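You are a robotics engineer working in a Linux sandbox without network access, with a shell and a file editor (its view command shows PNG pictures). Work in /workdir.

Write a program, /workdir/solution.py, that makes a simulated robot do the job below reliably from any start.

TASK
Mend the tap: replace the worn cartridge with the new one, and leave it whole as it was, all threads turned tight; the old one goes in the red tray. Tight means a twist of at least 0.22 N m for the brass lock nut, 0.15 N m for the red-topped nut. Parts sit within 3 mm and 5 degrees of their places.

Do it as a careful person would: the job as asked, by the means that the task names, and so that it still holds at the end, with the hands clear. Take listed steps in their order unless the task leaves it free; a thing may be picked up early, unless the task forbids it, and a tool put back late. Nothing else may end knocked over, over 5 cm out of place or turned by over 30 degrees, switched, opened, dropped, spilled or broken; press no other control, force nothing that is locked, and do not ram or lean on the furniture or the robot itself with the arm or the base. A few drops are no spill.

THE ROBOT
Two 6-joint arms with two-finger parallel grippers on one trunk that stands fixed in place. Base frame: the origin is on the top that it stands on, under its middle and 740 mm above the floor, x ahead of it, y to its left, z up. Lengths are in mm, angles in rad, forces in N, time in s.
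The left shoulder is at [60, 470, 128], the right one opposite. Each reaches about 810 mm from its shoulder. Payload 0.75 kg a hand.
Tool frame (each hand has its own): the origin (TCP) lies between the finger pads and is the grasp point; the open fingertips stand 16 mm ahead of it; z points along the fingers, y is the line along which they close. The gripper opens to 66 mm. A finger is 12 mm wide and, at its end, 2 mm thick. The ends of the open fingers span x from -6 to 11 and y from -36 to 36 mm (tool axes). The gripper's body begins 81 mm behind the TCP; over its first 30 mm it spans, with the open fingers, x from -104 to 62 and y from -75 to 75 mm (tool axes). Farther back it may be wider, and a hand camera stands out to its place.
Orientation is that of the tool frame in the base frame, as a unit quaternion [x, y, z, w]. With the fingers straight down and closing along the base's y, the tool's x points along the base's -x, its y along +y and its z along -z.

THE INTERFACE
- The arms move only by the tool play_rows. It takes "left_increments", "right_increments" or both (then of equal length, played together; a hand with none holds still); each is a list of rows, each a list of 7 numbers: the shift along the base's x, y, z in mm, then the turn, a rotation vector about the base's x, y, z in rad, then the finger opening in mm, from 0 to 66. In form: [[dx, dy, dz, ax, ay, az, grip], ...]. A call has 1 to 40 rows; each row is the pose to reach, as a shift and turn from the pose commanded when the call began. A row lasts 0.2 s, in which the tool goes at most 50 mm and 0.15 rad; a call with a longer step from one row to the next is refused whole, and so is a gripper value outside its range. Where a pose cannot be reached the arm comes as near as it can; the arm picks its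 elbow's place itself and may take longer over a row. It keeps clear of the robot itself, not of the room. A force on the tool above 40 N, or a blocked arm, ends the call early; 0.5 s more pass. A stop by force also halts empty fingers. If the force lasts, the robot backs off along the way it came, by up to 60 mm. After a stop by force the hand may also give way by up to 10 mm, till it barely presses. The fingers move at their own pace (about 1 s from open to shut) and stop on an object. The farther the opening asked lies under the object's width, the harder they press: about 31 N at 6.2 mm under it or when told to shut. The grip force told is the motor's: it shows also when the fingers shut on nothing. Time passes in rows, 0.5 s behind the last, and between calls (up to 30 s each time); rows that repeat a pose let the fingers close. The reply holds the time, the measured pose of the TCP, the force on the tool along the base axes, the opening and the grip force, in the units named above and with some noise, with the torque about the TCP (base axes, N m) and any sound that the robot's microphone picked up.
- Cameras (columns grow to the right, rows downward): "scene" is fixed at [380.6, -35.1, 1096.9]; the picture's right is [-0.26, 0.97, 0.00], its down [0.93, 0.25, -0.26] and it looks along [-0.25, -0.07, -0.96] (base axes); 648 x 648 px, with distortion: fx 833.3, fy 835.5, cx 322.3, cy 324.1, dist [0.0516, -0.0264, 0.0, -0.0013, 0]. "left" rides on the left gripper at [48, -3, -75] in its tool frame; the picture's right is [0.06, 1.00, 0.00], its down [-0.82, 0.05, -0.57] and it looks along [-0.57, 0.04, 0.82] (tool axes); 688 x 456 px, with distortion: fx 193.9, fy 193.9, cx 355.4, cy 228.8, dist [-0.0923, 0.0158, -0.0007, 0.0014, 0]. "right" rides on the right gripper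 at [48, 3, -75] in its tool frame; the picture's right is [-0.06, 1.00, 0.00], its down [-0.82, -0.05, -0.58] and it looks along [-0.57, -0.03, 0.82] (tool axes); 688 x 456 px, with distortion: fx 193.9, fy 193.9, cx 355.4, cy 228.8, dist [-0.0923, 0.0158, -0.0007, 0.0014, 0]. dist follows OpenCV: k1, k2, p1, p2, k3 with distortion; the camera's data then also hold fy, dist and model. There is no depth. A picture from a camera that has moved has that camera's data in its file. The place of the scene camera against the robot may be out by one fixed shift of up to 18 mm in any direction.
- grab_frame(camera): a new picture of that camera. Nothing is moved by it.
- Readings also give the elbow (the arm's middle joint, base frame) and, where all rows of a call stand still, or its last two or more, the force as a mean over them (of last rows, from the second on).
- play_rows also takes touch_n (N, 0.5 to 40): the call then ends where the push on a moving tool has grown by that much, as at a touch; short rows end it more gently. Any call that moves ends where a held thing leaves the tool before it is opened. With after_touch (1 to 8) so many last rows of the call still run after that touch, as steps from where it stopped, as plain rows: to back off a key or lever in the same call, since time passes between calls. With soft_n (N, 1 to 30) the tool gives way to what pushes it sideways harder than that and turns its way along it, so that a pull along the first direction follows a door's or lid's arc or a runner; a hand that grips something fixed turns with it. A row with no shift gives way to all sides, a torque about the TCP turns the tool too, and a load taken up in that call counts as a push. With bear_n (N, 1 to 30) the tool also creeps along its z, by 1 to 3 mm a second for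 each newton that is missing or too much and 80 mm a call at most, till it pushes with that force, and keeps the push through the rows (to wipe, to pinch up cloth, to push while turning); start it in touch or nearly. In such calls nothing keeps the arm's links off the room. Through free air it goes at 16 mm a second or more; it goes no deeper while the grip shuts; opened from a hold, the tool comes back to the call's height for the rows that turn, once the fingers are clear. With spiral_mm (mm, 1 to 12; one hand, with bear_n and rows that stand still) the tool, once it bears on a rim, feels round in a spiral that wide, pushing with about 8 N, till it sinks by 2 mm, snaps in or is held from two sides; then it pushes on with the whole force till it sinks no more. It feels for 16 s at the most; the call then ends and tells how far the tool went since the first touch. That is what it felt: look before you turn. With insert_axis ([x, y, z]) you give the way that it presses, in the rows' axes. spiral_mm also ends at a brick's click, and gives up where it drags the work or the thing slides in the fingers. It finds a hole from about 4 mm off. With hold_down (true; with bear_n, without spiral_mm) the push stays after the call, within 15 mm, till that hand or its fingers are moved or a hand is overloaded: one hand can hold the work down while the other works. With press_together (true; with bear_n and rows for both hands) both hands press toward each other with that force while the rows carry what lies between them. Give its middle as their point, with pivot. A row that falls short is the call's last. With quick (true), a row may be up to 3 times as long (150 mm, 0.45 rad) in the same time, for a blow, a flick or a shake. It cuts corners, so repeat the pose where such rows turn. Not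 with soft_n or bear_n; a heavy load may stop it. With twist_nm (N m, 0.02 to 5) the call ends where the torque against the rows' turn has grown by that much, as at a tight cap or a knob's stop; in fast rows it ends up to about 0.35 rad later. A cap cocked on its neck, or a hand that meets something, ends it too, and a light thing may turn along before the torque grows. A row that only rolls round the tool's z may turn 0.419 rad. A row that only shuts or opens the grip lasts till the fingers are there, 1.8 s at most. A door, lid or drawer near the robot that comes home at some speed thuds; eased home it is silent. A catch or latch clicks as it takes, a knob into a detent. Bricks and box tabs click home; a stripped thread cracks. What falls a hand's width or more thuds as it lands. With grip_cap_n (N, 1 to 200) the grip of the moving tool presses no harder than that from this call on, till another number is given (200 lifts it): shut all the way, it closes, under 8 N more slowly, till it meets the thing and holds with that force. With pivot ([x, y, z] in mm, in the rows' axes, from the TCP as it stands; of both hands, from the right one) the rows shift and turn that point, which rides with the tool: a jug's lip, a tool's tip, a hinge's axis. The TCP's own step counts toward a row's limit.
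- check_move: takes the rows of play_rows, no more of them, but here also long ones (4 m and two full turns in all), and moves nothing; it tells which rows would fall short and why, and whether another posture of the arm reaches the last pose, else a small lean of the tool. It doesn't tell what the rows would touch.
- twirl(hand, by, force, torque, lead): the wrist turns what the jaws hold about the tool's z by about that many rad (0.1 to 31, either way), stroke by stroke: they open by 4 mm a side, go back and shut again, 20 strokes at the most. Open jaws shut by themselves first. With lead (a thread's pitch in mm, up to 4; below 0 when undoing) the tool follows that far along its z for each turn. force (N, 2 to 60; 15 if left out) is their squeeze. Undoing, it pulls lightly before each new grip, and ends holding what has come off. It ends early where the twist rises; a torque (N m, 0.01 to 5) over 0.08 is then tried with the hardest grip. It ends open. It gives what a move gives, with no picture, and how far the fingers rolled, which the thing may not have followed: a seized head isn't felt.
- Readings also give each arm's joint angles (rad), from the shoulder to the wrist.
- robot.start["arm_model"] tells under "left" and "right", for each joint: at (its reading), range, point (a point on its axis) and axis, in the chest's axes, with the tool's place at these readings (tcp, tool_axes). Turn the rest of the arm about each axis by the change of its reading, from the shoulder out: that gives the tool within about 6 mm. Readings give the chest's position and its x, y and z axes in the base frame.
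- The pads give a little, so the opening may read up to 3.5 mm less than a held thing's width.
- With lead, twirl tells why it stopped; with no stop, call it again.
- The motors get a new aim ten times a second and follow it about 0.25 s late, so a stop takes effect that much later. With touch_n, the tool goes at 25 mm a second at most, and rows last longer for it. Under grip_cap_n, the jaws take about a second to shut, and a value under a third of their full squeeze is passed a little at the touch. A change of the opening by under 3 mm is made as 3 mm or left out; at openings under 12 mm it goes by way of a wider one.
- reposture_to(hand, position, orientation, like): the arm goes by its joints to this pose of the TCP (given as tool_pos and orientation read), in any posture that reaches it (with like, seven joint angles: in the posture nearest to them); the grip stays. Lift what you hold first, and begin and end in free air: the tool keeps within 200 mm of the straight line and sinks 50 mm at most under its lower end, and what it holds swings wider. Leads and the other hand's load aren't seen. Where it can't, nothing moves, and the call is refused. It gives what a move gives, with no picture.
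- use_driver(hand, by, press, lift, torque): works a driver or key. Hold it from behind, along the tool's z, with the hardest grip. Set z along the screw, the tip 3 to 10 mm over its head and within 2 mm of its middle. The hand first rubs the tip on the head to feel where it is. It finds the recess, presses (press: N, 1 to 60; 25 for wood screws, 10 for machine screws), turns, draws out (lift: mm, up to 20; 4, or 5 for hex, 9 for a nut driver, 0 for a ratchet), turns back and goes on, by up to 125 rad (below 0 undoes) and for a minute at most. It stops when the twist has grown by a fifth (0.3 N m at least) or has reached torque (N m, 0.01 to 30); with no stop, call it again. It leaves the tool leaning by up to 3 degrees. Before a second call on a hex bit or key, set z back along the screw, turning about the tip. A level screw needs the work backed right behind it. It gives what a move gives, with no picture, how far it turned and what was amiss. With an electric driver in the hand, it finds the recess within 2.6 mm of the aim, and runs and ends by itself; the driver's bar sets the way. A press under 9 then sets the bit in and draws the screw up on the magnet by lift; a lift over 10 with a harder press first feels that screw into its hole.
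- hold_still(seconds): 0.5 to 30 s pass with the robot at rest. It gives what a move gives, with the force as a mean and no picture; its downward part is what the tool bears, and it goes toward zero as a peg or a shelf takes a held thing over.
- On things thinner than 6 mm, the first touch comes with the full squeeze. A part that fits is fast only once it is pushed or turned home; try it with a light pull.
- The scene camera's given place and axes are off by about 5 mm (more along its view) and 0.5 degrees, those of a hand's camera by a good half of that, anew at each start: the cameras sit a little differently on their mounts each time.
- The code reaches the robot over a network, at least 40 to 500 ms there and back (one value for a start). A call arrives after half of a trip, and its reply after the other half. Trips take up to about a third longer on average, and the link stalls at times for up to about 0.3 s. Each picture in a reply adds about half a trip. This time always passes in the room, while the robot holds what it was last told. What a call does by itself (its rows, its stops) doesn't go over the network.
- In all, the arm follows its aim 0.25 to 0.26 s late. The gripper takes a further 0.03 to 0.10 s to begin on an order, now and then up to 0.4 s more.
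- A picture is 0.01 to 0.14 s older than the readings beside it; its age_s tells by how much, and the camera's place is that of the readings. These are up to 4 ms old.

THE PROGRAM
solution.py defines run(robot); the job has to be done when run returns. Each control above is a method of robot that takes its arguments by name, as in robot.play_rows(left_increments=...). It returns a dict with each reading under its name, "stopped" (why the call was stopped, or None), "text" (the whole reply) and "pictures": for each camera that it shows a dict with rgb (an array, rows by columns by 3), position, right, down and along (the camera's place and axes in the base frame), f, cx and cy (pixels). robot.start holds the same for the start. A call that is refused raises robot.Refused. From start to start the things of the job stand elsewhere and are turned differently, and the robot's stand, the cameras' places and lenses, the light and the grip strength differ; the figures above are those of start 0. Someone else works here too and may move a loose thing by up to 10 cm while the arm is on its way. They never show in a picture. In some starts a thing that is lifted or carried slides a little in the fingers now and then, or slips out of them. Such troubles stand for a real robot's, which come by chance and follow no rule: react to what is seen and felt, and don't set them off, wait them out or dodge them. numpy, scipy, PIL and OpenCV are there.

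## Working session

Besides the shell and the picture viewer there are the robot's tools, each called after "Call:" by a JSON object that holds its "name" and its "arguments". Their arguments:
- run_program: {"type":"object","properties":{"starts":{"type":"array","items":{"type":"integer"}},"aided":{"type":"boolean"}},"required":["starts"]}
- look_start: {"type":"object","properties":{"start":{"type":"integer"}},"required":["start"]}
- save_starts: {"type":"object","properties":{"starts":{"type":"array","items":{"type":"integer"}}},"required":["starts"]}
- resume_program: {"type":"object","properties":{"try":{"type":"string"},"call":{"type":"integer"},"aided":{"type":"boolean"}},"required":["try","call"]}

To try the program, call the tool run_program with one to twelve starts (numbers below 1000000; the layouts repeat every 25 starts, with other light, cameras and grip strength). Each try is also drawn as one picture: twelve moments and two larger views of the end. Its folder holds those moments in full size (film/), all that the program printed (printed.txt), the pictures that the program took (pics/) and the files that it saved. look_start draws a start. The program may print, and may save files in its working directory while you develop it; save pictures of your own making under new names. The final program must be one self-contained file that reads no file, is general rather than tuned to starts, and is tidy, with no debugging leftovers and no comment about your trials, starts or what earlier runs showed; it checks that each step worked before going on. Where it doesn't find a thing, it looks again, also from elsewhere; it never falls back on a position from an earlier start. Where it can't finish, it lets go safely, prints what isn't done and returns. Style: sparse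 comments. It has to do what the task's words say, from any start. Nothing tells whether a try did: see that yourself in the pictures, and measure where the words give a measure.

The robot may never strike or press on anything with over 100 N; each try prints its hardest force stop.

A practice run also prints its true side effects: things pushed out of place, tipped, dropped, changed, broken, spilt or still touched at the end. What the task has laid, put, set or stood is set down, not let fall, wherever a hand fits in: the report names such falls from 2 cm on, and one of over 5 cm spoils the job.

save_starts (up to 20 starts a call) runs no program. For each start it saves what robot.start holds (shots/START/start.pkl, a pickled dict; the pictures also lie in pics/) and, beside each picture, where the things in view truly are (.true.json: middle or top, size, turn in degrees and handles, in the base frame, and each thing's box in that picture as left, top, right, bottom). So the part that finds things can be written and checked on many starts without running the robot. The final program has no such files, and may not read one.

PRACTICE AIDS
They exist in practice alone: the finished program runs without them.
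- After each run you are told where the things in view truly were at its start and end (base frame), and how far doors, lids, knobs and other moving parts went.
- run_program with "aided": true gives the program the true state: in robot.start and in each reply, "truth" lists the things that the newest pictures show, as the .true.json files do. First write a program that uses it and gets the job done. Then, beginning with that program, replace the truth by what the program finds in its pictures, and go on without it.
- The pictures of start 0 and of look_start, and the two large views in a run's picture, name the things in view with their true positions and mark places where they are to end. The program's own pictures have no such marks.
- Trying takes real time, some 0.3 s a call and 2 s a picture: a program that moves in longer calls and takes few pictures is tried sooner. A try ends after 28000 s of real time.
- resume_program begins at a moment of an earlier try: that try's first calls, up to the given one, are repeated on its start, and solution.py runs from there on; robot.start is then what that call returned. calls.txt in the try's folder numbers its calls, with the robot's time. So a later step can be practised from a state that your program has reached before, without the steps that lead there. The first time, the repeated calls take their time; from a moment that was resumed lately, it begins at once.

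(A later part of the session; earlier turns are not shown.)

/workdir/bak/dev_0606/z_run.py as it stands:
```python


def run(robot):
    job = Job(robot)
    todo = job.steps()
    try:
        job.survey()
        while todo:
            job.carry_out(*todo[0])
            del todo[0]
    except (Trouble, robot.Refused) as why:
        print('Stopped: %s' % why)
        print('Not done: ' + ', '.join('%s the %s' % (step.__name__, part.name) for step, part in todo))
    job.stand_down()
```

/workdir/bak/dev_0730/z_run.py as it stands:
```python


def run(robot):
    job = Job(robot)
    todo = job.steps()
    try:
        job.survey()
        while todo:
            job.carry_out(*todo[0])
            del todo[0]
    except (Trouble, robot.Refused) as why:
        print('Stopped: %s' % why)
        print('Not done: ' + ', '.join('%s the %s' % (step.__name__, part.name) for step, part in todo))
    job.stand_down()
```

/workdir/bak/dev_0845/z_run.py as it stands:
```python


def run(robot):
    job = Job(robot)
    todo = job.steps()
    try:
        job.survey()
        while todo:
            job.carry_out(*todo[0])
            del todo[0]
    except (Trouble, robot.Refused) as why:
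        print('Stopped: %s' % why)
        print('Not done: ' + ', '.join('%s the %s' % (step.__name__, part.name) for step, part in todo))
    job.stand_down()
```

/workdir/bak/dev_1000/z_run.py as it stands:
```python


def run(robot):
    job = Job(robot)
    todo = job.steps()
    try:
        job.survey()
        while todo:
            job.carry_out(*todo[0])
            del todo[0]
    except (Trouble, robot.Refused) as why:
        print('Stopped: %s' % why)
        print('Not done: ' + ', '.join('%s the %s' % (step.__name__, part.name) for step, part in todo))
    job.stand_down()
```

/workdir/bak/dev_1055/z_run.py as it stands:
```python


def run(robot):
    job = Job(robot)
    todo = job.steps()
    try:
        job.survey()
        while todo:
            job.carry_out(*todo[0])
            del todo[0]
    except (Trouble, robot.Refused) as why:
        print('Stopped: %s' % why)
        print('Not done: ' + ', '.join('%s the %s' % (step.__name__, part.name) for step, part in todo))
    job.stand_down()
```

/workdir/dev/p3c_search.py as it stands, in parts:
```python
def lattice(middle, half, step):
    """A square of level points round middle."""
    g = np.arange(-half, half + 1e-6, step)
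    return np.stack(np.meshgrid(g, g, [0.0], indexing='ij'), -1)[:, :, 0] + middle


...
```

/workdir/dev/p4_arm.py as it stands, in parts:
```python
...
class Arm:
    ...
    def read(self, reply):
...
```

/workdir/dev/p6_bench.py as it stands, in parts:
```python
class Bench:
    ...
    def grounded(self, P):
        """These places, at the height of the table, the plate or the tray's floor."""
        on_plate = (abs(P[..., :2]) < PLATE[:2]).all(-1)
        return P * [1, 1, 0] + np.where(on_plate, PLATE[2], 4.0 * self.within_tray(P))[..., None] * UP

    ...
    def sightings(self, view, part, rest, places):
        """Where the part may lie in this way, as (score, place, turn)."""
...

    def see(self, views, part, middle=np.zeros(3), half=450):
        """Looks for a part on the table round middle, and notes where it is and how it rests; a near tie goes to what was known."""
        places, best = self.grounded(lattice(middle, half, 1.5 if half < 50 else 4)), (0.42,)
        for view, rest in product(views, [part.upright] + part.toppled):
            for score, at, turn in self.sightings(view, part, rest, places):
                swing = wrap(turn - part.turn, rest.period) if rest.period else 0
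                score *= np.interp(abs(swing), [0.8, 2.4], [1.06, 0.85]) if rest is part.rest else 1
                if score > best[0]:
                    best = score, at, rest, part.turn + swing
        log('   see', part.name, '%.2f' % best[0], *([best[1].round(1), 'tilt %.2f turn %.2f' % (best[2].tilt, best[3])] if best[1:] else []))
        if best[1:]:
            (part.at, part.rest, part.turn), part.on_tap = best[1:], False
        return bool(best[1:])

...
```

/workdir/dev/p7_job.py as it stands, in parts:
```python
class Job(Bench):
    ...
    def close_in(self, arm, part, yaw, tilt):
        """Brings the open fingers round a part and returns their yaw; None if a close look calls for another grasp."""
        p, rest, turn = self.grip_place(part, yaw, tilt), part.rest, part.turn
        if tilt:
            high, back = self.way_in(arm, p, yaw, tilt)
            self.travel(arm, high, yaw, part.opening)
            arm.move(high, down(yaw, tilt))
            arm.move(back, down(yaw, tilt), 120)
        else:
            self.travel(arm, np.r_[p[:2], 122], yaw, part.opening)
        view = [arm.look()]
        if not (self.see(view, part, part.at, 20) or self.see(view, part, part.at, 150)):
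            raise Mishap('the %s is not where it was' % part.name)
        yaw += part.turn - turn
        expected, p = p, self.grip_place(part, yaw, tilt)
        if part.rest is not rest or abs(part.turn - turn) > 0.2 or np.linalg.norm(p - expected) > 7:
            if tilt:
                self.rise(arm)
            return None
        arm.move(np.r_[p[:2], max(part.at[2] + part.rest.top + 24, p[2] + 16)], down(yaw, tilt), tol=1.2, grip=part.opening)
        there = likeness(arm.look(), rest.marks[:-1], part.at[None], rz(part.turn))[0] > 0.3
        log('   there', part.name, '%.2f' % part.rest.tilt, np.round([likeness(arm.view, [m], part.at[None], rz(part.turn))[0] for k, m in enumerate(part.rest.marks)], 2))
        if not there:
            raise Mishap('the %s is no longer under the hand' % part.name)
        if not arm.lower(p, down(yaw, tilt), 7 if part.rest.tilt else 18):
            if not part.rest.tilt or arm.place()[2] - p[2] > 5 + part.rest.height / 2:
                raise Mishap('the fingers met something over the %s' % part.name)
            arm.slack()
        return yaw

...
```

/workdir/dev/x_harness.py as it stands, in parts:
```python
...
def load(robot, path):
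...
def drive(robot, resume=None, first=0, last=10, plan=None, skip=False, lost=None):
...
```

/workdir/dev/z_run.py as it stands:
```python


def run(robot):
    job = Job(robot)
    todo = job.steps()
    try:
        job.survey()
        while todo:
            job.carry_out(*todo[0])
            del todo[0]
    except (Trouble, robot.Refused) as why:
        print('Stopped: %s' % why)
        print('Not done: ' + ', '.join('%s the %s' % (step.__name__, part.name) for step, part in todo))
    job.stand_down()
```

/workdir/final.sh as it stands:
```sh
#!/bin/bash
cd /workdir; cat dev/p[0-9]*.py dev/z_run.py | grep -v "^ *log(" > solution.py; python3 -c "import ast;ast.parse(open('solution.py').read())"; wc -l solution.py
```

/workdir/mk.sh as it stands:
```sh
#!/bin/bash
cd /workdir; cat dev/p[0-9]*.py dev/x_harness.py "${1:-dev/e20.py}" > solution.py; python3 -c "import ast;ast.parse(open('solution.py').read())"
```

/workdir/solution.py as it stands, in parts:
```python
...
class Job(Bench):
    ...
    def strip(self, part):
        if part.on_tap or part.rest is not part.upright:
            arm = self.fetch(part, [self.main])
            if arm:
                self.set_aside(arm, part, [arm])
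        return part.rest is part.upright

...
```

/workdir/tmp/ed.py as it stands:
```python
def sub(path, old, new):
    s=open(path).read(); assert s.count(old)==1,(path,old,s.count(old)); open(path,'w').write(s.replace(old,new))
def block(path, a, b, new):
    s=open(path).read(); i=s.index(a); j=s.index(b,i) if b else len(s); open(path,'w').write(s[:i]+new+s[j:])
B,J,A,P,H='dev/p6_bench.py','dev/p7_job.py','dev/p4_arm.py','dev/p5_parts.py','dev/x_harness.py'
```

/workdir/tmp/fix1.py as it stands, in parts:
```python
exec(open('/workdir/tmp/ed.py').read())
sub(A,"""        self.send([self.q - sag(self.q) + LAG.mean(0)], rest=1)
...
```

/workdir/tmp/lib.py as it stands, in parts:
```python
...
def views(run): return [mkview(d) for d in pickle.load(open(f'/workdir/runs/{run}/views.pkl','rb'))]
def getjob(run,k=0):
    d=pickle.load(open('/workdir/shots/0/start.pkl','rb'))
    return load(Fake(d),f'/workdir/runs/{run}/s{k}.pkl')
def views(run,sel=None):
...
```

View /workdir/tmp/a.png

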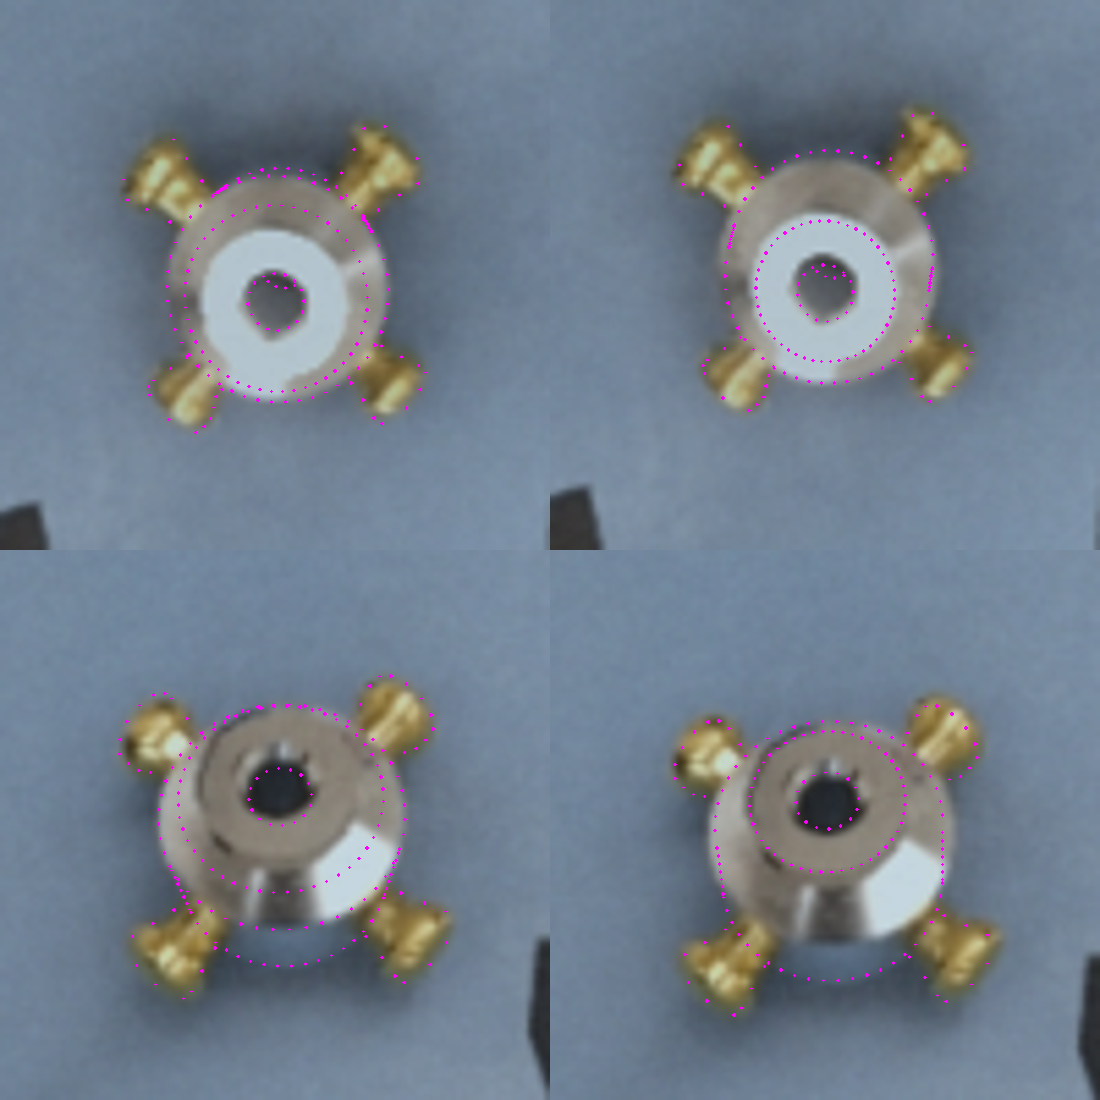

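```bash
cd /workdir; cat > tmp/t4.py <<'E'
exec(open('/workdir/tmp/lib.py').read())
import sys
log = lambda *a: None
fit0 = fit_shape; Z = [0.3]
def fit_shape(view, shape, p, R, spread, *a):
    spread = list(spread); spread[2] = Z[0]
    return fit0(view, shape, p, R, spread, *a)
TY = {**{k:0 for k in (1,2,3,4,9,11,14,15,16,23)},**{k:-50 for k in (0,10,12)},**{k:-100 for k in (5,7,8,17,21,24)},**{k:50 for k in (6,13,20,22)},19:100,18:100}
names = {'cross handle': (1, 'cross'), 'dome cover': (2, 'gold'), 'lock nut': (3, 'brass')}
runs = sorted(r.split('/')[-1] for r in glob.glob('/workdir/runs/0[456]*_start*') if os.path.exists(r + '/views.pkl') and os.path.exists(r + '/s0.pkl'))
out = []
for run in runs[int(sys.argv[1])::2]:
    s = int(run.split('start')[1]) % 25; tap = np.array([15 if s == 18 else 115, TY[s], 0.])
    def sel(d):
        for n, (k, t) in names.items():
            tr = [x for x in d['truth'] or [] if x['name'].startswith(t) and 'centre' in x]
            if n in d['label'] and ('close_in' in d['label'] or 'set_down' in d['label']) and tr and tr[0]['centre'][2] < 40:
                lean = d['pose'][1][2, 2] > -0.75 or d['pose'][1][2, 2] < -0.88
                if tr[0]['tilt'] > 5 or lean:
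                    d['k'], d['tr'], d['lean'] = k, tr[0], lean; return True
    try: job = getjob(run, 0); V = views(run, sel)
    except Exception as e: continue
    for v in V[:9]:
        part = job.parts[v.k]; mid = (np.array(v.tr['centre']) - tap) * [1, 1, 0]
        for p in job.parts: p.at = None
        row = []
        for Z[0] in (0.3, 1.5, 3):
            best = [max(job.sightings(v, part, r, job.grounded(lattice(mid, 20, 1.5))), key=lambda o: o[0], default=(0, mid, 0)) for r in [part.upright] + part.toppled]
            true = np.argmin([abs(np.degrees(r.tilt) - v.tr['tilt']) for r in [part.upright] + part.toppled])
            row.append((best[true][0], max(b[0] for k, b in enumerate(best) if k != true), best[true][1][2]))
        print(run, v.call, part.name[:5], v.tr['tilt'], 'lean' if v.lean else 'top ', ' | '.join('%.2f %.2f z%+.1f' % r for r in row), flush=True)
E
(timeout 400 python3 tmp/t4.py 0 > tmp/o0.txt & timeout 400 python3 tmp/t4.py 1 > tmp/o1.txt; wait); cat tmp/o0.txt tmp/o1.txt | sort -k3,3 -k5,5 | cut -c1-130
```

```text
056_start250 194 cross 180 lean 0.47 0.50 z+0.1 | 0.57 0.60 z+1.5 | 0.58 0.65 z+2.9
056_start251 744 cross 180 lean 0.54 0.48 z+0.1 | 0.69 0.69 z+1.5 | 0.72 0.72 z+2.4
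056_start261 152 cross 47 lean 0.81 0.41 z+0.0 | 0.81 0.42 z+0.1 | 0.81 0.41 z+0.1
056_start261 180 cross 0 lean 0.78 0.60 z-0.0 | 0.78 0.60 z-0.4 | 0.78 0.57 z-1.0
065_start275 127 cross 180 lean 0.45 0.62 z+0.1 | 0.58 0.70 z+2.1 | 0.66 0.70 z+4.1
065_start275 434 cross 180 lean 0.48 0.63 z+0.1 | 0.48 0.71 z+1.0 | 0.55 0.71 z+3.4
065_start275 444 cross 180 lean 0.37 0.65 z+0.1 | 0.54 0.72 z+1.6 | 0.65 0.73 z+3.3
065_start275 454 cross 180 lean 0.43 0.60 z+0.1 | 0.49 0.69 z+1.2 | 0.55 0.70 z+2.4
065_start275 464 cross 180 lean 0.48 0.58 z+0.1 | 0.54 0.65 z+1.2 | 0.58 0.66 z+2.5
051_start242 549 cross 15 top  0.41 0.50 z-0.0 | 0.41 0.50 z-0.3 | 0.44 0.53 z-0.8
056_start261 126 cross 47 top  0.80 0.46 z-0.0 | 0.80 0.45 z-0.5 | 0.80 0.42 z-0.7
056_start261 146 cross 47 top  0.71 0.34 z-0.1 | 0.71 0.38 z-0.8 | 0.68 0.37 z-1.1
065_start275 429 cross 180 top  0.75 0.58 z+0.0 | 0.75 0.68 z+1.8 | 0.76 0.70 z+5.8
065_start275 439 cross 180 top  0.75 0.55 z+0.1 | 0.71 0.63 z+1.8 | 0.71 0.66 z+5.5
065_start275 449 cross 180 top  0.79 0.55 z+0.1 | 0.77 0.59 z+1.7 | 0.75 0.63 z+4.7
065_start275 459 cross 180 top  0.76 0.65 z+0.1 | 0.74 0.69 z+2.0 | 0.71 0.70 z+5.9
051_start239 609 dome  180 lean 0.54 0.37 z+0.3 | 0.62 0.38 z+1.6 | 0.62 0.41 z+1.7
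051_start248 472 dome  180 lean 0.55 0.31 z+0.2 | 0.57 0.30 z+1.0 | 0.58 0.39 z+1.2
051_start248 505 dome  90 lean 0.63 0.25 z-0.2 | 0.68 0.26 z-2.0 | 0.69 0.26 z-2.2
056_start251 615 dome  180 lean 0.54 0.32 z+0.2 | 0.57 0.30 z+1.7 | 0.58 0.33 z+1.8
056_start251 646 dome  90 lean 0.79 0.21 z+0.3 | 0.79 0.22 z+1.1 | 0.79 0.24 z+1.2
056_start254 163 dome  90 lean 0.83 0.25 z-0.0 | 0.83 0.26 z-0.1 | 0.83 0.26 z-0.1
056_start254 610 dome  180 lean 0.54 0.34 z+0.1 | 0.59 0.34 z+0.8 | 0.59 0.37 z+1.0
056_start254 644 dome  90 lean 0.74 0.25 z-0.2 | 0.76 0.24 z-1.1 | 0.76 0.25 z-1.3
056_start255 584 dome  0 lean 0.83 0.35 z+0.0 | 0.83 0.34 z+0.1 | 0.83 0.34 z+0.1
051_start248 500 dome  90 top  0.61 0.47 z-0.1 | 0.66 0.47 z-1.8 | 0.69 0.48 z-3.3
056_start251 641 dome  90 top  0.71 0.40 z-0.1 | 0.80 0.41 z-1.8 | 0.83 0.42 z-4.1
056_start254 639 dome  90 top  0.67 0.44 z-0.1 | 0.72 0.43 z-1.8 | 0.79 0.42 z-5.4
051_start237 386 lock  180 lean 0.00 0.00 z-0.0 | 0.00 0.00 z-0.0 | 0.00 0.00 z-0.0
051_start239 272 lock  180 lean 0.49 0.41 z-0.2 | 0.51 0.42 z-0.8 | 0.52 0.42 z-0.9
051_start239 305 lock  90 lean 0.85 0.27 z-0.1 | 0.85 0.26 z-0.4 | 0.85 0.27 z-0.5
051_start244 413 lock  0 lean 0.50 0.27 z-0.3 | 0.78 0.28 z-3.1 | 0.79 0.30 z-3.5
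051_start246 415 lock  0 lean 0.87 0.54 z+0.2 | 0.89 0.54 z+0.8 | 0.89 0.54 z+0.8
051_start246 452 lock  90 lean 0.96 0.19 z+0.0 | 0.96 0.19 z+0.0 | 0.96 0.19 z+0.0
051_start246 478 lock  90 lean 0.90 0.20 z+0.0 | 0.90 0.21 z+0.3 | 0.90 0.20 z+0.3
051_start246 488 lock  90 lean 0.90 0.20 z+0.0 | 0.88 0.20 z+0.3 | 0.88 0.19 z+0.4
051_start246 498 lock  90 lean 0.88 0.19 z+0.0 | 0.88 0.20 z+0.3 | 0.88 0.18 z+0.4
051_start246 508 lock  90 lean 0.90 0.17 z+0.0 | 0.88 0.17 z+0.1 | 0.87 0.16 z+0.3
051_start247 706 lock  90 lean 0.76 0.19 z-0.1 | 0.75 0.20 z-0.6 | 0.74 0.20 z-0.7
056_start250 472 lock  180 lean 0.52 0.41 z+0.0 | 0.52 0.41 z+0.3 | 0.52 0.41 z+0.4
056_start250 537 lock  90 lean 0.58 0.27 z+0.1 | 0.58 0.27 z+0.8 | 0.58 0.30 z+0.9
056_start254 408 lock  180 lean 0.55 0.45 z-0.1 | 0.57 0.45 z-0.5 | 0.57 0.45 z-0.5
056_start254 442 lock  90 lean 0.78 0.21 z-0.0 | 0.78 0.22 z-0.0 | 0.78 0.24 z-0.0
056_start255 384 lock  90 lean 0.68 0.39 z+0.1 | 0.68 0.38 z+0.4 | 0.69 0.38 z+0.6
056_start255 391 lock  90 lean 0.64 0.36 z+0.1 | 0.63 0.36 z+0.9 | 0.61 0.36 z+0.9
056_start255 430 lock  90 lean 0.80 0.21 z+0.1 | 0.81 0.20 z+0.8 | 0.81 0.20 z+1.0
056_start257 384 lock  180 lean 0.52 0.42 z+0.0 | 0.52 0.42 z+0.2 | 0.52 0.41 z+0.4
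056_start257 420 lock  90 lean 0.79 0.19 z+0.1 | 0.81 0.19 z+1.1 | 0.80 0.19 z+1.3
051_start237 373 lock  180 top  0.00 0.00 z-0.0 | 0.00 0.00 z-0.0 | 0.00 0.00 z-0.0
051_start239 300 lock  90 top  0.89 0.31 z-0.1 | 0.90 0.31 z-1.2 | 0.89 0.33 z-2.6
051_start246 483 lock  90 top  0.88 0.19 z-0.1 | 0.88 0.20 z-0.6 | 0.88 0.21 z-0.8
051_start246 493 lock  90 top  0.91 0.16 z-0.1 | 0.93 0.19 z-0.6 | 0.93 0.19 z-0.7
051_start246 503 lock  90 top  0.88 0.18 z-0.1 | 0.88 0.19 z-0.5 | 0.88 0.19 z-0.7
051_start247 662 lock  90 top  0.86 0.20 z-0.1 | 0.90 0.20 z-0.7 | 0.91 0.20 z-1.0
051_start247 681 lock  90 top  0.63 0.24 z-0.1 | 0.72 0.24 z-2.2 | 0.72 0.23 z-3.0
051_start247 701 lock  90 top  0.71 0.23 z-0.1 | 0.77 0.23 z-1.5 | 0.74 0.22 z-2.3
051_start247 711 lock  90 top  0.64 0.24 z-0.1 | 0.69 0.25 z-1.2 | 0.65 0.26 z-2.0
051_start247 737 lock  90 top  0.61 0.21 z-0.1 | 0.67 0.21 z-1.5 | 0.63 0.21 z-2.7
051_start247 739 lock  90 top  0.59 0.23 z-0.1 | 0.66 0.23 z-1.8 | 0.68 0.23 z-3.0
051_start247 765 lock  90 top  0.57 0.24 z-0.1 | 0.68 0.24 z-2.3 | 0.67 0.23 z-2.0
051_start247 767 lock  90 top  0.64 0.23 z-0.1 | 0.66 0.23 z-2.1 | 0.69 0.25 z-2.9
056_start250 448 lock  180 top  0.83 0.52 z-0.1 | 0.83 0.51 z-1.0 | 0.84 0.52 z-1.2
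056_start250 467 lock  180 top  0.73 0.58 z+0.0 | 0.74 0.58 z+0.4 | 0.74 0.58 z+0.5
056_start250 503 lock  90 top  0.81 0.29 z-0.1 | 0.84 0.29 z-1.3 | 0.83 0.31 z-3.4
056_start250 506 lock  90 top  0.78 0.19 z-0.1 | 0.85 0.17 z-0.8 | 0.88 0.16 z-1.3
056_start250 532 lock  90 top  0.88 0.21 z-0.0 | 0.90 0.19 z-0.5 | 0.90 0.22 z-0.7
056_start254 437 lock  90 top  0.87 0.30 z-0.1 | 0.88 0.32 z-1.2 | 0.88 0.34 z-2.9
056_start255 425 lock  90 top  0.87 0.25 z-0.1 | 0.89 0.25 z-1.1 | 0.86 0.26 z-2.3
056_start257 415 lock  90 top  0.89 0.31 z-0.0 | 0.88 0.31 z-0.8 | 0.85 0.33 z-1.7
```

```bash
cd /workdir; python3 - <<'E'
exec(open('/workdir/tmp/ed.py').read())
sub(B, '''    def see(self, views, part, middle=np.zeros(3), half=450):
        """Looks for a part on the table round middle, and notes where it is and how it rests; a near tie goes to what was known."""''',
'''    def see(self, views, part, middle=np.zeros(3), half=450, trust=1.06):
        """Looks for a part on the table round middle, and notes where it is and how it rests; trust favours the known rest."""''')
sub(B, "score *= np.interp(abs(swing), [0.8, 2.4], [1.06, 0.85]) if rest is part.rest else 1", "score *= trust * np.interp(abs(swing), [0.8, 2.4], [1, 0.8]) if rest is part.rest else 1")
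sub(J, "if not (self.see(view, part, part.at, 20) or self.see(view, part, part.at, 150)):", "if not (self.see(view, part, part.at, 20, 1.7 if tilt else 1.06) or self.see(view, part, part.at, 150)):")
E
cat > dev/e26.py <<'E'


def run(robot):
    drive(robot, '/workdir/runs/065_start275/s8.pkl', 8, 9)
E
./mk.sh dev/e26.py; python3 -c "
import pickle; print(pickle.load(open('runs/065_start275/s8.pkl','rb'))['n'])"
```

```text
425
```

Call:
{"name": "resume_program", "arguments": {"try": "065_start275", "call": 425, "aided": true}}

```text
start 275: the program ran to its end; ended at 943 s after 63 calls; force stops 0; side effects: none; picture: runs/066_start275/film.png
truly, at the start (base frame, mm): new cartridge middle [116.0, -299.0, 44.0], turned 72.0 degrees; cross handle middle [115.0, -50.0, 138.0], turned 90.0 degrees; gold dome cover middle [115.0, -50.0, 99.0], turned 90.0 degrees; red-topped nut top [-135.0, -50.0, 0.0], turned 90.0 degrees; scrap tray top [112.0, 124.0, 4.0], turned 96.0 degrees
truly, at the end (base frame, mm): new cartridge middle [115.0, -51.0, 120.0], turned 14.0 degrees; cross handle middle [115.0, -51.0, 138.0], turned -180.0 degrees; gold dome cover middle [115.0, -50.0, 99.0], turned 90.0 degrees; red-topped nut top [-135.0, -50.0, 0.0], turned 90.0 degrees; worn cartridge middle [111.0, 124.0, 48.0], turned 90.0 degrees; scrap tray top [112.0, 124.0, 4.0], turned 96.0 degrees; red tray middle [112.0, 124.0, 15.0], turned 96.0 degrees; tap leaflet middle [-222.0, -188.0, 133.0], turned 94.0 degrees
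8 fit cross handle       from call 425  t=942 real=120 at=[  0.6  -0.3 124.1] axis=[0.8 0.5]
end at call 488
```

```bash
cd /workdir; ./final.sh; python3 - <<'E'
import ast, collections, re
src = open('solution.py').read(); tree = ast.parse(src)
names = collections.Counter(re.findall(r'[A-Za-z_]\w*', src))
defs = [n.name for n in ast.walk(tree) if isinstance(n, (ast.FunctionDef, ast.ClassDef))]
print('defs used once', [d for d in defs if names[d] < 2])
stores = {n.id for n in ast.walk(tree) if isinstance(n, ast.Name) and isinstance(n.ctx, ast.Store)}
print('names once', [d for d in stores if names[d] < 2])
loads = {n.attr for n in ast.walk(tree) if isinstance(n, ast.Attribute) and isinstance(n.ctx, ast.Load)}
print('attrs never read', {n.attr for n in ast.walk(tree) if isinstance(n, ast.Attribute) and isinstance(n.ctx, ast.Store)} - loads)
for f in ast.walk(tree):
    if isinstance(f, ast.FunctionDef):
        st = {n.id for n in ast.walk(f) if isinstance(n, ast.Name) and isinstance(n.ctx, ast.Store)} | {a.arg for a in f.args.args}
        ld = {n.id for n in ast.walk(f) if isinstance(n, ast.Name) and isinstance(n.ctx, ast.Load)}
        if st - ld - {'_', 'self'}: print(f.name, st - ld - {'_', 'self'})
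L = src.split('\n')
print(collections.Counter(len(l) // 10 * 10 for l in L if len(l) >= 110))
for i, l in enumerate(L):
    if len(l) > 130: print(i + 1, len(l), l.strip()[:170])
E
cat dev/e21.py
```

```text
1585 solution.py
defs used once []
names once []
attrs never read set()
Counter({110: 61, 120: 26, 130: 13, 140: 2})
256 134 rows.append(np.c_[spin(*profile[k]), spin(1, 0, np.pi / 2), spin(*faces[k - 1]), spin(*face), [k in creases] * n][::thin])
270 138 self.solid = ndi.binary_erosion(cv2.fillPoly(np.zeros((400, 160), np.uint8), [np.rint(4 * self.profile + 4).astype(np.int32)], 1))
649 133 outlines = [(plate_outline(), plate_step, view.rgb[..., 0]), (ring(*RED_RIM), red_step, view.rgb[..., 0] - view.rgb[..., 1])]
764 132 sleeve = Shape([(11.9, 26), (12, 26), (20.5, 26), (20.5, 0), (23.5, 0), (23.5, 28.9), (11.95, 28.9), (11.95, 26)], (1, 3, 5, 6))
768 134 dome = Part('dome cover', bell, [('brass', np.vstack([band(23, 38), band(24, 8)])), ('other', band(25, 36))], 79, 111, 29.4, 55.2)
863 134 """The clearance and the best yaw for setting the held part down at spot; a toppled one had best be fit to be turned there."""
1008 142 red, table = (np.array([[view.shows(colour, self.cells + z * UP) for z in (0, 30)] for view in views]) for colour in ('red', 'table'))
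1030 133 columns = np.array([[0, 0, 22, 92]] + [other.column() for other in self.parts if other is not part and other.at is not None])
1068 142 like, (p, R, share) = max(zip(likes, fits), key=lambda f: f[1][2] * min(f[0], 0.7) ** 0.5 * (1 - 0.015 * abs(f[1][0][2] - part.seat)))
1108 134 cost = np.linalg.norm(cells, axis=1) + 4 * np.maximum(70 - room, 0) + 4 * np.maximum(70 - gap, 0) + np.maximum(cells[:, 0], 0)
1159 131 return tilt == part.rest.stroke[0] and (part.rest.tilt == np.pi or part.rest.tilt > 0 and abs(wrap(yaw - part.turn)) < 0.1)


def run(robot):
    rng = np.random.default_rng(int(abs(robot.start['right_tool_pos'][0] * 10 + robot.start['left_tool_pos'][1] * 1000)) + 1)
    drive(robot, plan={k: int(rng.integers(3, 9) if rng.random() < 0.5 else rng.integers(9, 36)) for k in range(10) if rng.random() < 0.55}, skip=True)
```

```bash
cd /workdir; awk 'length > 120 && $0 !~ /^ *log\(/ {print FILENAME":"FNR": "$0}' dev/p[0-9]*.py dev/z_run.py
```

```text
dev/p2_cam.py:50:         return (uv[..., 0] >= margin) & (uv[..., 0] < cols - margin) & (uv[..., 1] >= margin) & (uv[..., 1] < rows - margin)
dev/p3_edges.py:40:     ok = (blueness(outer) > blueness(inner) + 0.07) & (abs(blueness(inner)) < 0.14) & (inner[..., 0] > outer[..., 0] + 20)
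dev/p3b_shapes.py:17:             rows.append(np.c_[spin(*profile[k]), spin(1, 0, np.pi / 2), spin(*faces[k - 1]), spin(*face), [k in creases] * n][::thin])
dev/p3b_shapes.py:20:             rows.append(np.c_[spin(*(profile[k] + t * run)), spin(*run), spin(*face, -np.pi / n), spin(*face, np.pi / n), 0 * a])
dev/p3b_shapes.py:31:         self.solid = ndi.binary_erosion(cv2.fillPoly(np.zeros((400, 160), np.uint8), [np.rint(4 * self.profile + 4).astype(np.int32)], 1))
dev/p4_arm.py:44:         self.q = self.joints_at(np.array(reply[h + '_tool_pos']), Rot.from_quat(reply[h + '_orientation']).as_matrix(), told)
dev/p4_arm.py:171:         n = max(np.linalg.norm(p - p0) / (0.2 * speed), (abs(swing) + np.linalg.norm(lean)) / 0.125) * (1.5 if ease else 1)
dev/p4_arm.py:173:         path = [self.solve(p0 + (p - p0) * s, rotm(lean * s) @ rz(swing * s) @ R0) for s in (t * t * (3 - 2 * t) if ease else t)]
dev/p4_arm.py:199:         """Goes down to p in steps; False if something holds the tool back. Steering trims the hand's drift to the shoulder."""
dev/p4_arm.py:246:         outlines = [(plate_outline(), plate_step, view.rgb[..., 0]), (ring(*RED_RIM), red_step, view.rgb[..., 0] - view.rgb[..., 1])]
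dev/p4_arm.py:258:         if sum((abs(((view.project(P) - uv) * n).sum(1)) < 0.7).sum() for _, _, P, uv, n in self.sightings[known:]) > 35:
dev/p5_parts.py:11:     """A way for a part to rest, its top leaning by tilt towards x or skew from it; the origin is on the ground under its middle.
dev/p5_parts.py:53:         self.seat, self.entry, self.hang, self.width, self.thread, self.period = seat, entry, hang, width, thread, period
dev/p5_parts.py:94:     cross = Shape([(4.35, 8), (4.35, 0), (10.8, 0), (16.4, 6), (17.6, 23.2), (14.2, 28), (4.35, 28), (4.35, 20)], (1, 2, 4, 5, 6),
dev/p5_parts.py:99:     sleeve = Shape([(11.9, 26), (12, 26), (20.5, 26), (20.5, 0), (23.5, 0), (23.5, 28.9), (11.95, 28.9), (11.95, 26)], (1, 3, 5, 6))
dev/p5_parts.py:100:     red = Part('red-topped nut', cap, [('red', band(8, 14.5))], 152, STEM_TOP, 21.8, 23.5, Thread(18.9, 2.4, 0.74, 0.15, 0.22))
dev/p5_parts.py:103:     dome = Part('dome cover', bell, [('brass', np.vstack([band(23, 38), band(24, 8)])), ('other', band(25, 36))], 79, 111, 29.4, 55.2)
dev/p5_parts.py:116:         part.perches = [(7 - 16 * tilt, 79 + 13 * tilt, tilt) for tilt in np.linspace(0.25, 1.3, 6)] + [(-15.5, 104, 1.64)]
dev/p5_parts.py:126:     slabs = [[-12, 12, half + 12, -20], [-15, 15, half + 23, -2], [-18, 18, half + 35, 18], [-24, 24, 76, 40], [-65, -40, 12, 65],
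dev/p6_bench.py:21:         out = [[*np.mean([a.from_base((x, y, 0))[:2] for a in self.arms], 0), radius, top] for x, y, radius, top in robot]
dev/p6_bench.py:24:         out += [part.column() for part in self.parts if part.at is not None and part is not but and part is not arm.holds]
dev/p6_bench.py:26:             walls = [rz(self.tray_turn + k * np.pi / 2) @ [68, y, 0] for k in range(4) for y in np.linspace(-68, 68, 12)[1:]]
dev/p6_bench.py:62:         """The clearance and the best yaw for setting the held part down at spot; a toppled one had best be fit to be turned there."""
dev/p6_bench.py:95:         detours = [0 * UP, rz(arm.ahead()) @ [90, 0, 0]] + [home * [far, far, 0] / np.linalg.norm(home) for far in (90, 180)]
dev/p6_bench.py:193:         views = [view for arm in sorted(self.arms, key=lambda arm: arm.ceiling(np.zeros(3))) for view in self.calibrate(arm)]
dev/p6_bench.py:207:         red, table = (np.array([[view.shows(colour, self.cells + z * UP) for z in (0, 30)] for view in views]) for colour in ('red', 'table'))
dev/p6_bench.py:212:             score = cv2.filter2D(votes, -1, np.clip((70 - out) / 2.5, -1, 1) * (out < 85), borderType=cv2.BORDER_CONSTANT)
dev/p6_bench.py:230:         columns = np.array([[0, 0, 22, 92]] + [other.column() for other in self.parts if other is not part and other.at is not None])
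dev/p6_bench.py:232:         return ((np.linalg.norm(ray[..., :2] - columns[:, :2], axis=2) < columns[:, 2]) & (ray[..., 2] < columns[:, 3])).any()
dev/p6_bench.py:241:                 tries = [(*align(view, part.shape, *rest.pose(near, turn), shifts), turn) for turn in turns_in(rest.period)]
dev/p6_bench.py:250:         """Looks for a part on the table round middle, and notes where it is and how it rests; trust favours the known rest."""
dev/p6_bench.py:269:         like, (p, R, share) = max(zip(likes, fits), key=lambda f: f[1][2] * min(f[0], 0.7) ** 0.5 * (1 - 0.015 * abs(f[1][0][2] - part.seat)))
dev/p6_bench.py:281:             best = max(best, (share * likeness(view, part.marks, p[None], R)[0] ** 0.5, p, R[:, 2]), key=lambda found: found[0])
dev/p6_bench.py:311:         cost = np.linalg.norm(cells, axis=1) + 4 * np.maximum(70 - room, 0) + 4 * np.maximum(70 - gap, 0) + np.maximum(cells[:, 0], 0)
dev/p7_job.py:36:         """The yaws at which the fingers close across a lying part or on its ends, or between the handle's knobs; None for any."""
dev/p7_job.py:42:         return tilt == part.rest.stroke[0] and (part.rest.tilt == np.pi or part.rest.tilt > 0 and abs(wrap(yaw - part.turn)) < 0.1)
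dev/p7_job.py:95:         arm.move(np.r_[p[:2], max(part.at[2] + part.rest.top + 24, p[2] + 16)], down(yaw, tilt), tol=1.2, grip=part.opening)
dev/p7_job.py:204:             if second >= thread.aim or tight and strayed or turned > 1.6 * thread.run or sum(np.array(twists) > thread.tight) > 8:
```

```bash
cd /workdir; ls; cat final.sh; awk 'length > 120 && $0 !~ /^ *log\(/ {print FILENAME":"FNR": "$0}' dev/p[0-9]*.py dev/z_run.py
```

```text
bak
dev
dev_explore
final.sh
mk.sh
pics
runs
shots
solution.py
start0
tmp
#!/bin/bash
cd /workdir; cat dev/p[0-9]*.py dev/z_run.py | grep -v "^ *log(" > solution.py; python3 -c "import ast;ast.parse(open('solution.py').read())"; wc -l solution.py
dev/p2_cam.py:50:         return (uv[..., 0] >= margin) & (uv[..., 0] < cols - margin) & (uv[..., 1] >= margin) & (uv[..., 1] < rows - margin)
dev/p3_edges.py:40:     ok = (blueness(outer) > blueness(inner) + 0.07) & (abs(blueness(inner)) < 0.14) & (inner[..., 0] > outer[..., 0] + 20)
dev/p3b_shapes.py:17:             rows.append(np.c_[spin(*profile[k]), spin(1, 0, np.pi / 2), spin(*faces[k - 1]), spin(*face), [k in creases] * n][::thin])
dev/p3b_shapes.py:20:             rows.append(np.c_[spin(*(profile[k] + t * run)), spin(*run), spin(*face, -np.pi / n), spin(*face, np.pi / n), 0 * a])
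dev/p3b_shapes.py:31:         self.solid = ndi.binary_erosion(cv2.fillPoly(np.zeros((400, 160), np.uint8), [np.rint(4 * self.profile + 4).astype(np.int32)], 1))
dev/p4_arm.py:44:         self.q = self.joints_at(np.array(reply[h + '_tool_pos']), Rot.from_quat(reply[h + '_orientation']).as_matrix(), told)
dev/p4_arm.py:171:         n = max(np.linalg.norm(p - p0) / (0.2 * speed), (abs(swing) + np.linalg.norm(lean)) / 0.125) * (1.5 if ease else 1)
dev/p4_arm.py:173:         path = [self.solve(p0 + (p - p0) * s, rotm(lean * s) @ rz(swing * s) @ R0) for s in (t * t * (3 - 2 * t) if ease else t)]
dev/p4_arm.py:199:         """Goes down to p in steps; False if something holds the tool back. Steering trims the hand's drift to the shoulder."""
dev/p4_arm.py:246:         outlines = [(plate_outline(), plate_step, view.rgb[..., 0]), (ring(*RED_RIM), red_step, view.rgb[..., 0] - view.rgb[..., 1])]
dev/p4_arm.py:258:         if sum((abs(((view.project(P) - uv) * n).sum(1)) < 0.7).sum() for _, _, P, uv, n in self.sightings[known:]) > 35:
dev/p5_parts.py:11:     """A way for a part to rest, its top leaning by tilt towards x or skew from it; the origin is on the ground under its middle.
dev/p5_parts.py:53:         self.seat, self.entry, self.hang, self.width, self.thread, self.period = seat, entry, hang, width, thread, period
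dev/p5_parts.py:94:     cross = Shape([(4.35, 8), (4.35, 0), (10.8, 0), (16.4, 6), (17.6, 23.2), (14.2, 28), (4.35, 28), (4.35, 20)], (1, 2, 4, 5, 6),
dev/p5_parts.py:99:     sleeve = Shape([(11.9, 26), (12, 26), (20.5, 26), (20.5, 0), (23.5, 0), (23.5, 28.9), (11.95, 28.9), (11.95, 26)], (1, 3, 5, 6))
dev/p5_parts.py:100:     red = Part('red-topped nut', cap, [('red', band(8, 14.5))], 152, STEM_TOP, 21.8, 23.5, Thread(18.9, 2.4, 0.74, 0.15, 0.22))
dev/p5_parts.py:103:     dome = Part('dome cover', bell, [('brass', np.vstack([band(23, 38), band(24, 8)])), ('other', band(25, 36))], 79, 111, 29.4, 55.2)
dev/p5_parts.py:116:         part.perches = [(7 - 16 * tilt, 79 + 13 * tilt, tilt) for tilt in np.linspace(0.25, 1.3, 6)] + [(-15.5, 104, 1.64)]
dev/p5_parts.py:126:     slabs = [[-12, 12, half + 12, -20], [-15, 15, half + 23, -2], [-18, 18, half + 35, 18], [-24, 24, 76, 40], [-65, -40, 12, 65],
dev/p6_bench.py:21:         out = [[*np.mean([a.from_base((x, y, 0))[:2] for a in self.arms], 0), radius, top] for x, y, radius, top in robot]
dev/p6_bench.py:24:         out += [part.column() for part in self.parts if part.at is not None and part is not but and part is not arm.holds]
dev/p6_bench.py:26:             walls = [rz(self.tray_turn + k * np.pi / 2) @ [68, y, 0] for k in range(4) for y in np.linspace(-68, 68, 12)[1:]]
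dev/p6_bench.py:62:         """The clearance and the best yaw for setting the held part down at spot; a toppled one had best be fit to be turned there."""
dev/p6_bench.py:95:         detours = [0 * UP, rz(arm.ahead()) @ [90, 0, 0]] + [home * [far, far, 0] / np.linalg.norm(home) for far in (90, 180)]
dev/p6_bench.py:193:         views = [view for arm in sorted(self.arms, key=lambda arm: arm.ceiling(np.zeros(3))) for view in self.calibrate(arm)]
dev/p6_bench.py:207:         red, table = (np.array([[view.shows(colour, self.cells + z * UP) for z in (0, 30)] for view in views]) for colour in ('red', 'table'))
dev/p6_bench.py:212:             score = cv2.filter2D(votes, -1, np.clip((70 - out) / 2.5, -1, 1) * (out < 85), borderType=cv2.BORDER_CONSTANT)
dev/p6_bench.py:230:         columns = np.array([[0, 0, 22, 92]] + [other.column() for other in self.parts if other is not part and other.at is not None])
dev/p6_bench.py:232:         return ((np.linalg.norm(ray[..., :2] - columns[:, :2], axis=2) < columns[:, 2]) & (ray[..., 2] < columns[:, 3])).any()
dev/p6_bench.py:241:                 tries = [(*align(view, part.shape, *rest.pose(near, turn), shifts), turn) for turn in turns_in(rest.period)]
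dev/p6_bench.py:250:         """Looks for a part on the table round middle, and notes where it is and how it rests; trust favours the known rest."""
dev/p6_bench.py:269:         like, (p, R, share) = max(zip(likes, fits), key=lambda f: f[1][2] * min(f[0], 0.7) ** 0.5 * (1 - 0.015 * abs(f[1][0][2] - part.seat)))
dev/p6_bench.py:281:             best = max(best, (share * likeness(view, part.marks, p[None], R)[0] ** 0.5, p, R[:, 2]), key=lambda found: found[0])
dev/p6_bench.py:311:         cost = np.linalg.norm(cells, axis=1) + 4 * np.maximum(70 - room, 0) + 4 * np.maximum(70 - gap, 0) + np.maximum(cells[:, 0], 0)
dev/p7_job.py:36:         """The yaws at which the fingers close across a lying part or on its ends, or between the handle's knobs; None for any."""
dev/p7_job.py:42:         return tilt == part.rest.stroke[0] and (part.rest.tilt == np.pi or part.rest.tilt > 0 and abs(wrap(yaw - part.turn)) < 0.1)
dev/p7_job.py:95:         arm.move(np.r_[p[:2], max(part.at[2] + part.rest.top + 24, p[2] + 16)], down(yaw, tilt), tol=1.2, grip=part.opening)
dev/p7_job.py:204:             if second >= thread.aim or tight and strayed or turned > 1.6 * thread.run or sum(np.array(twists) > thread.tight) > 8:
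```

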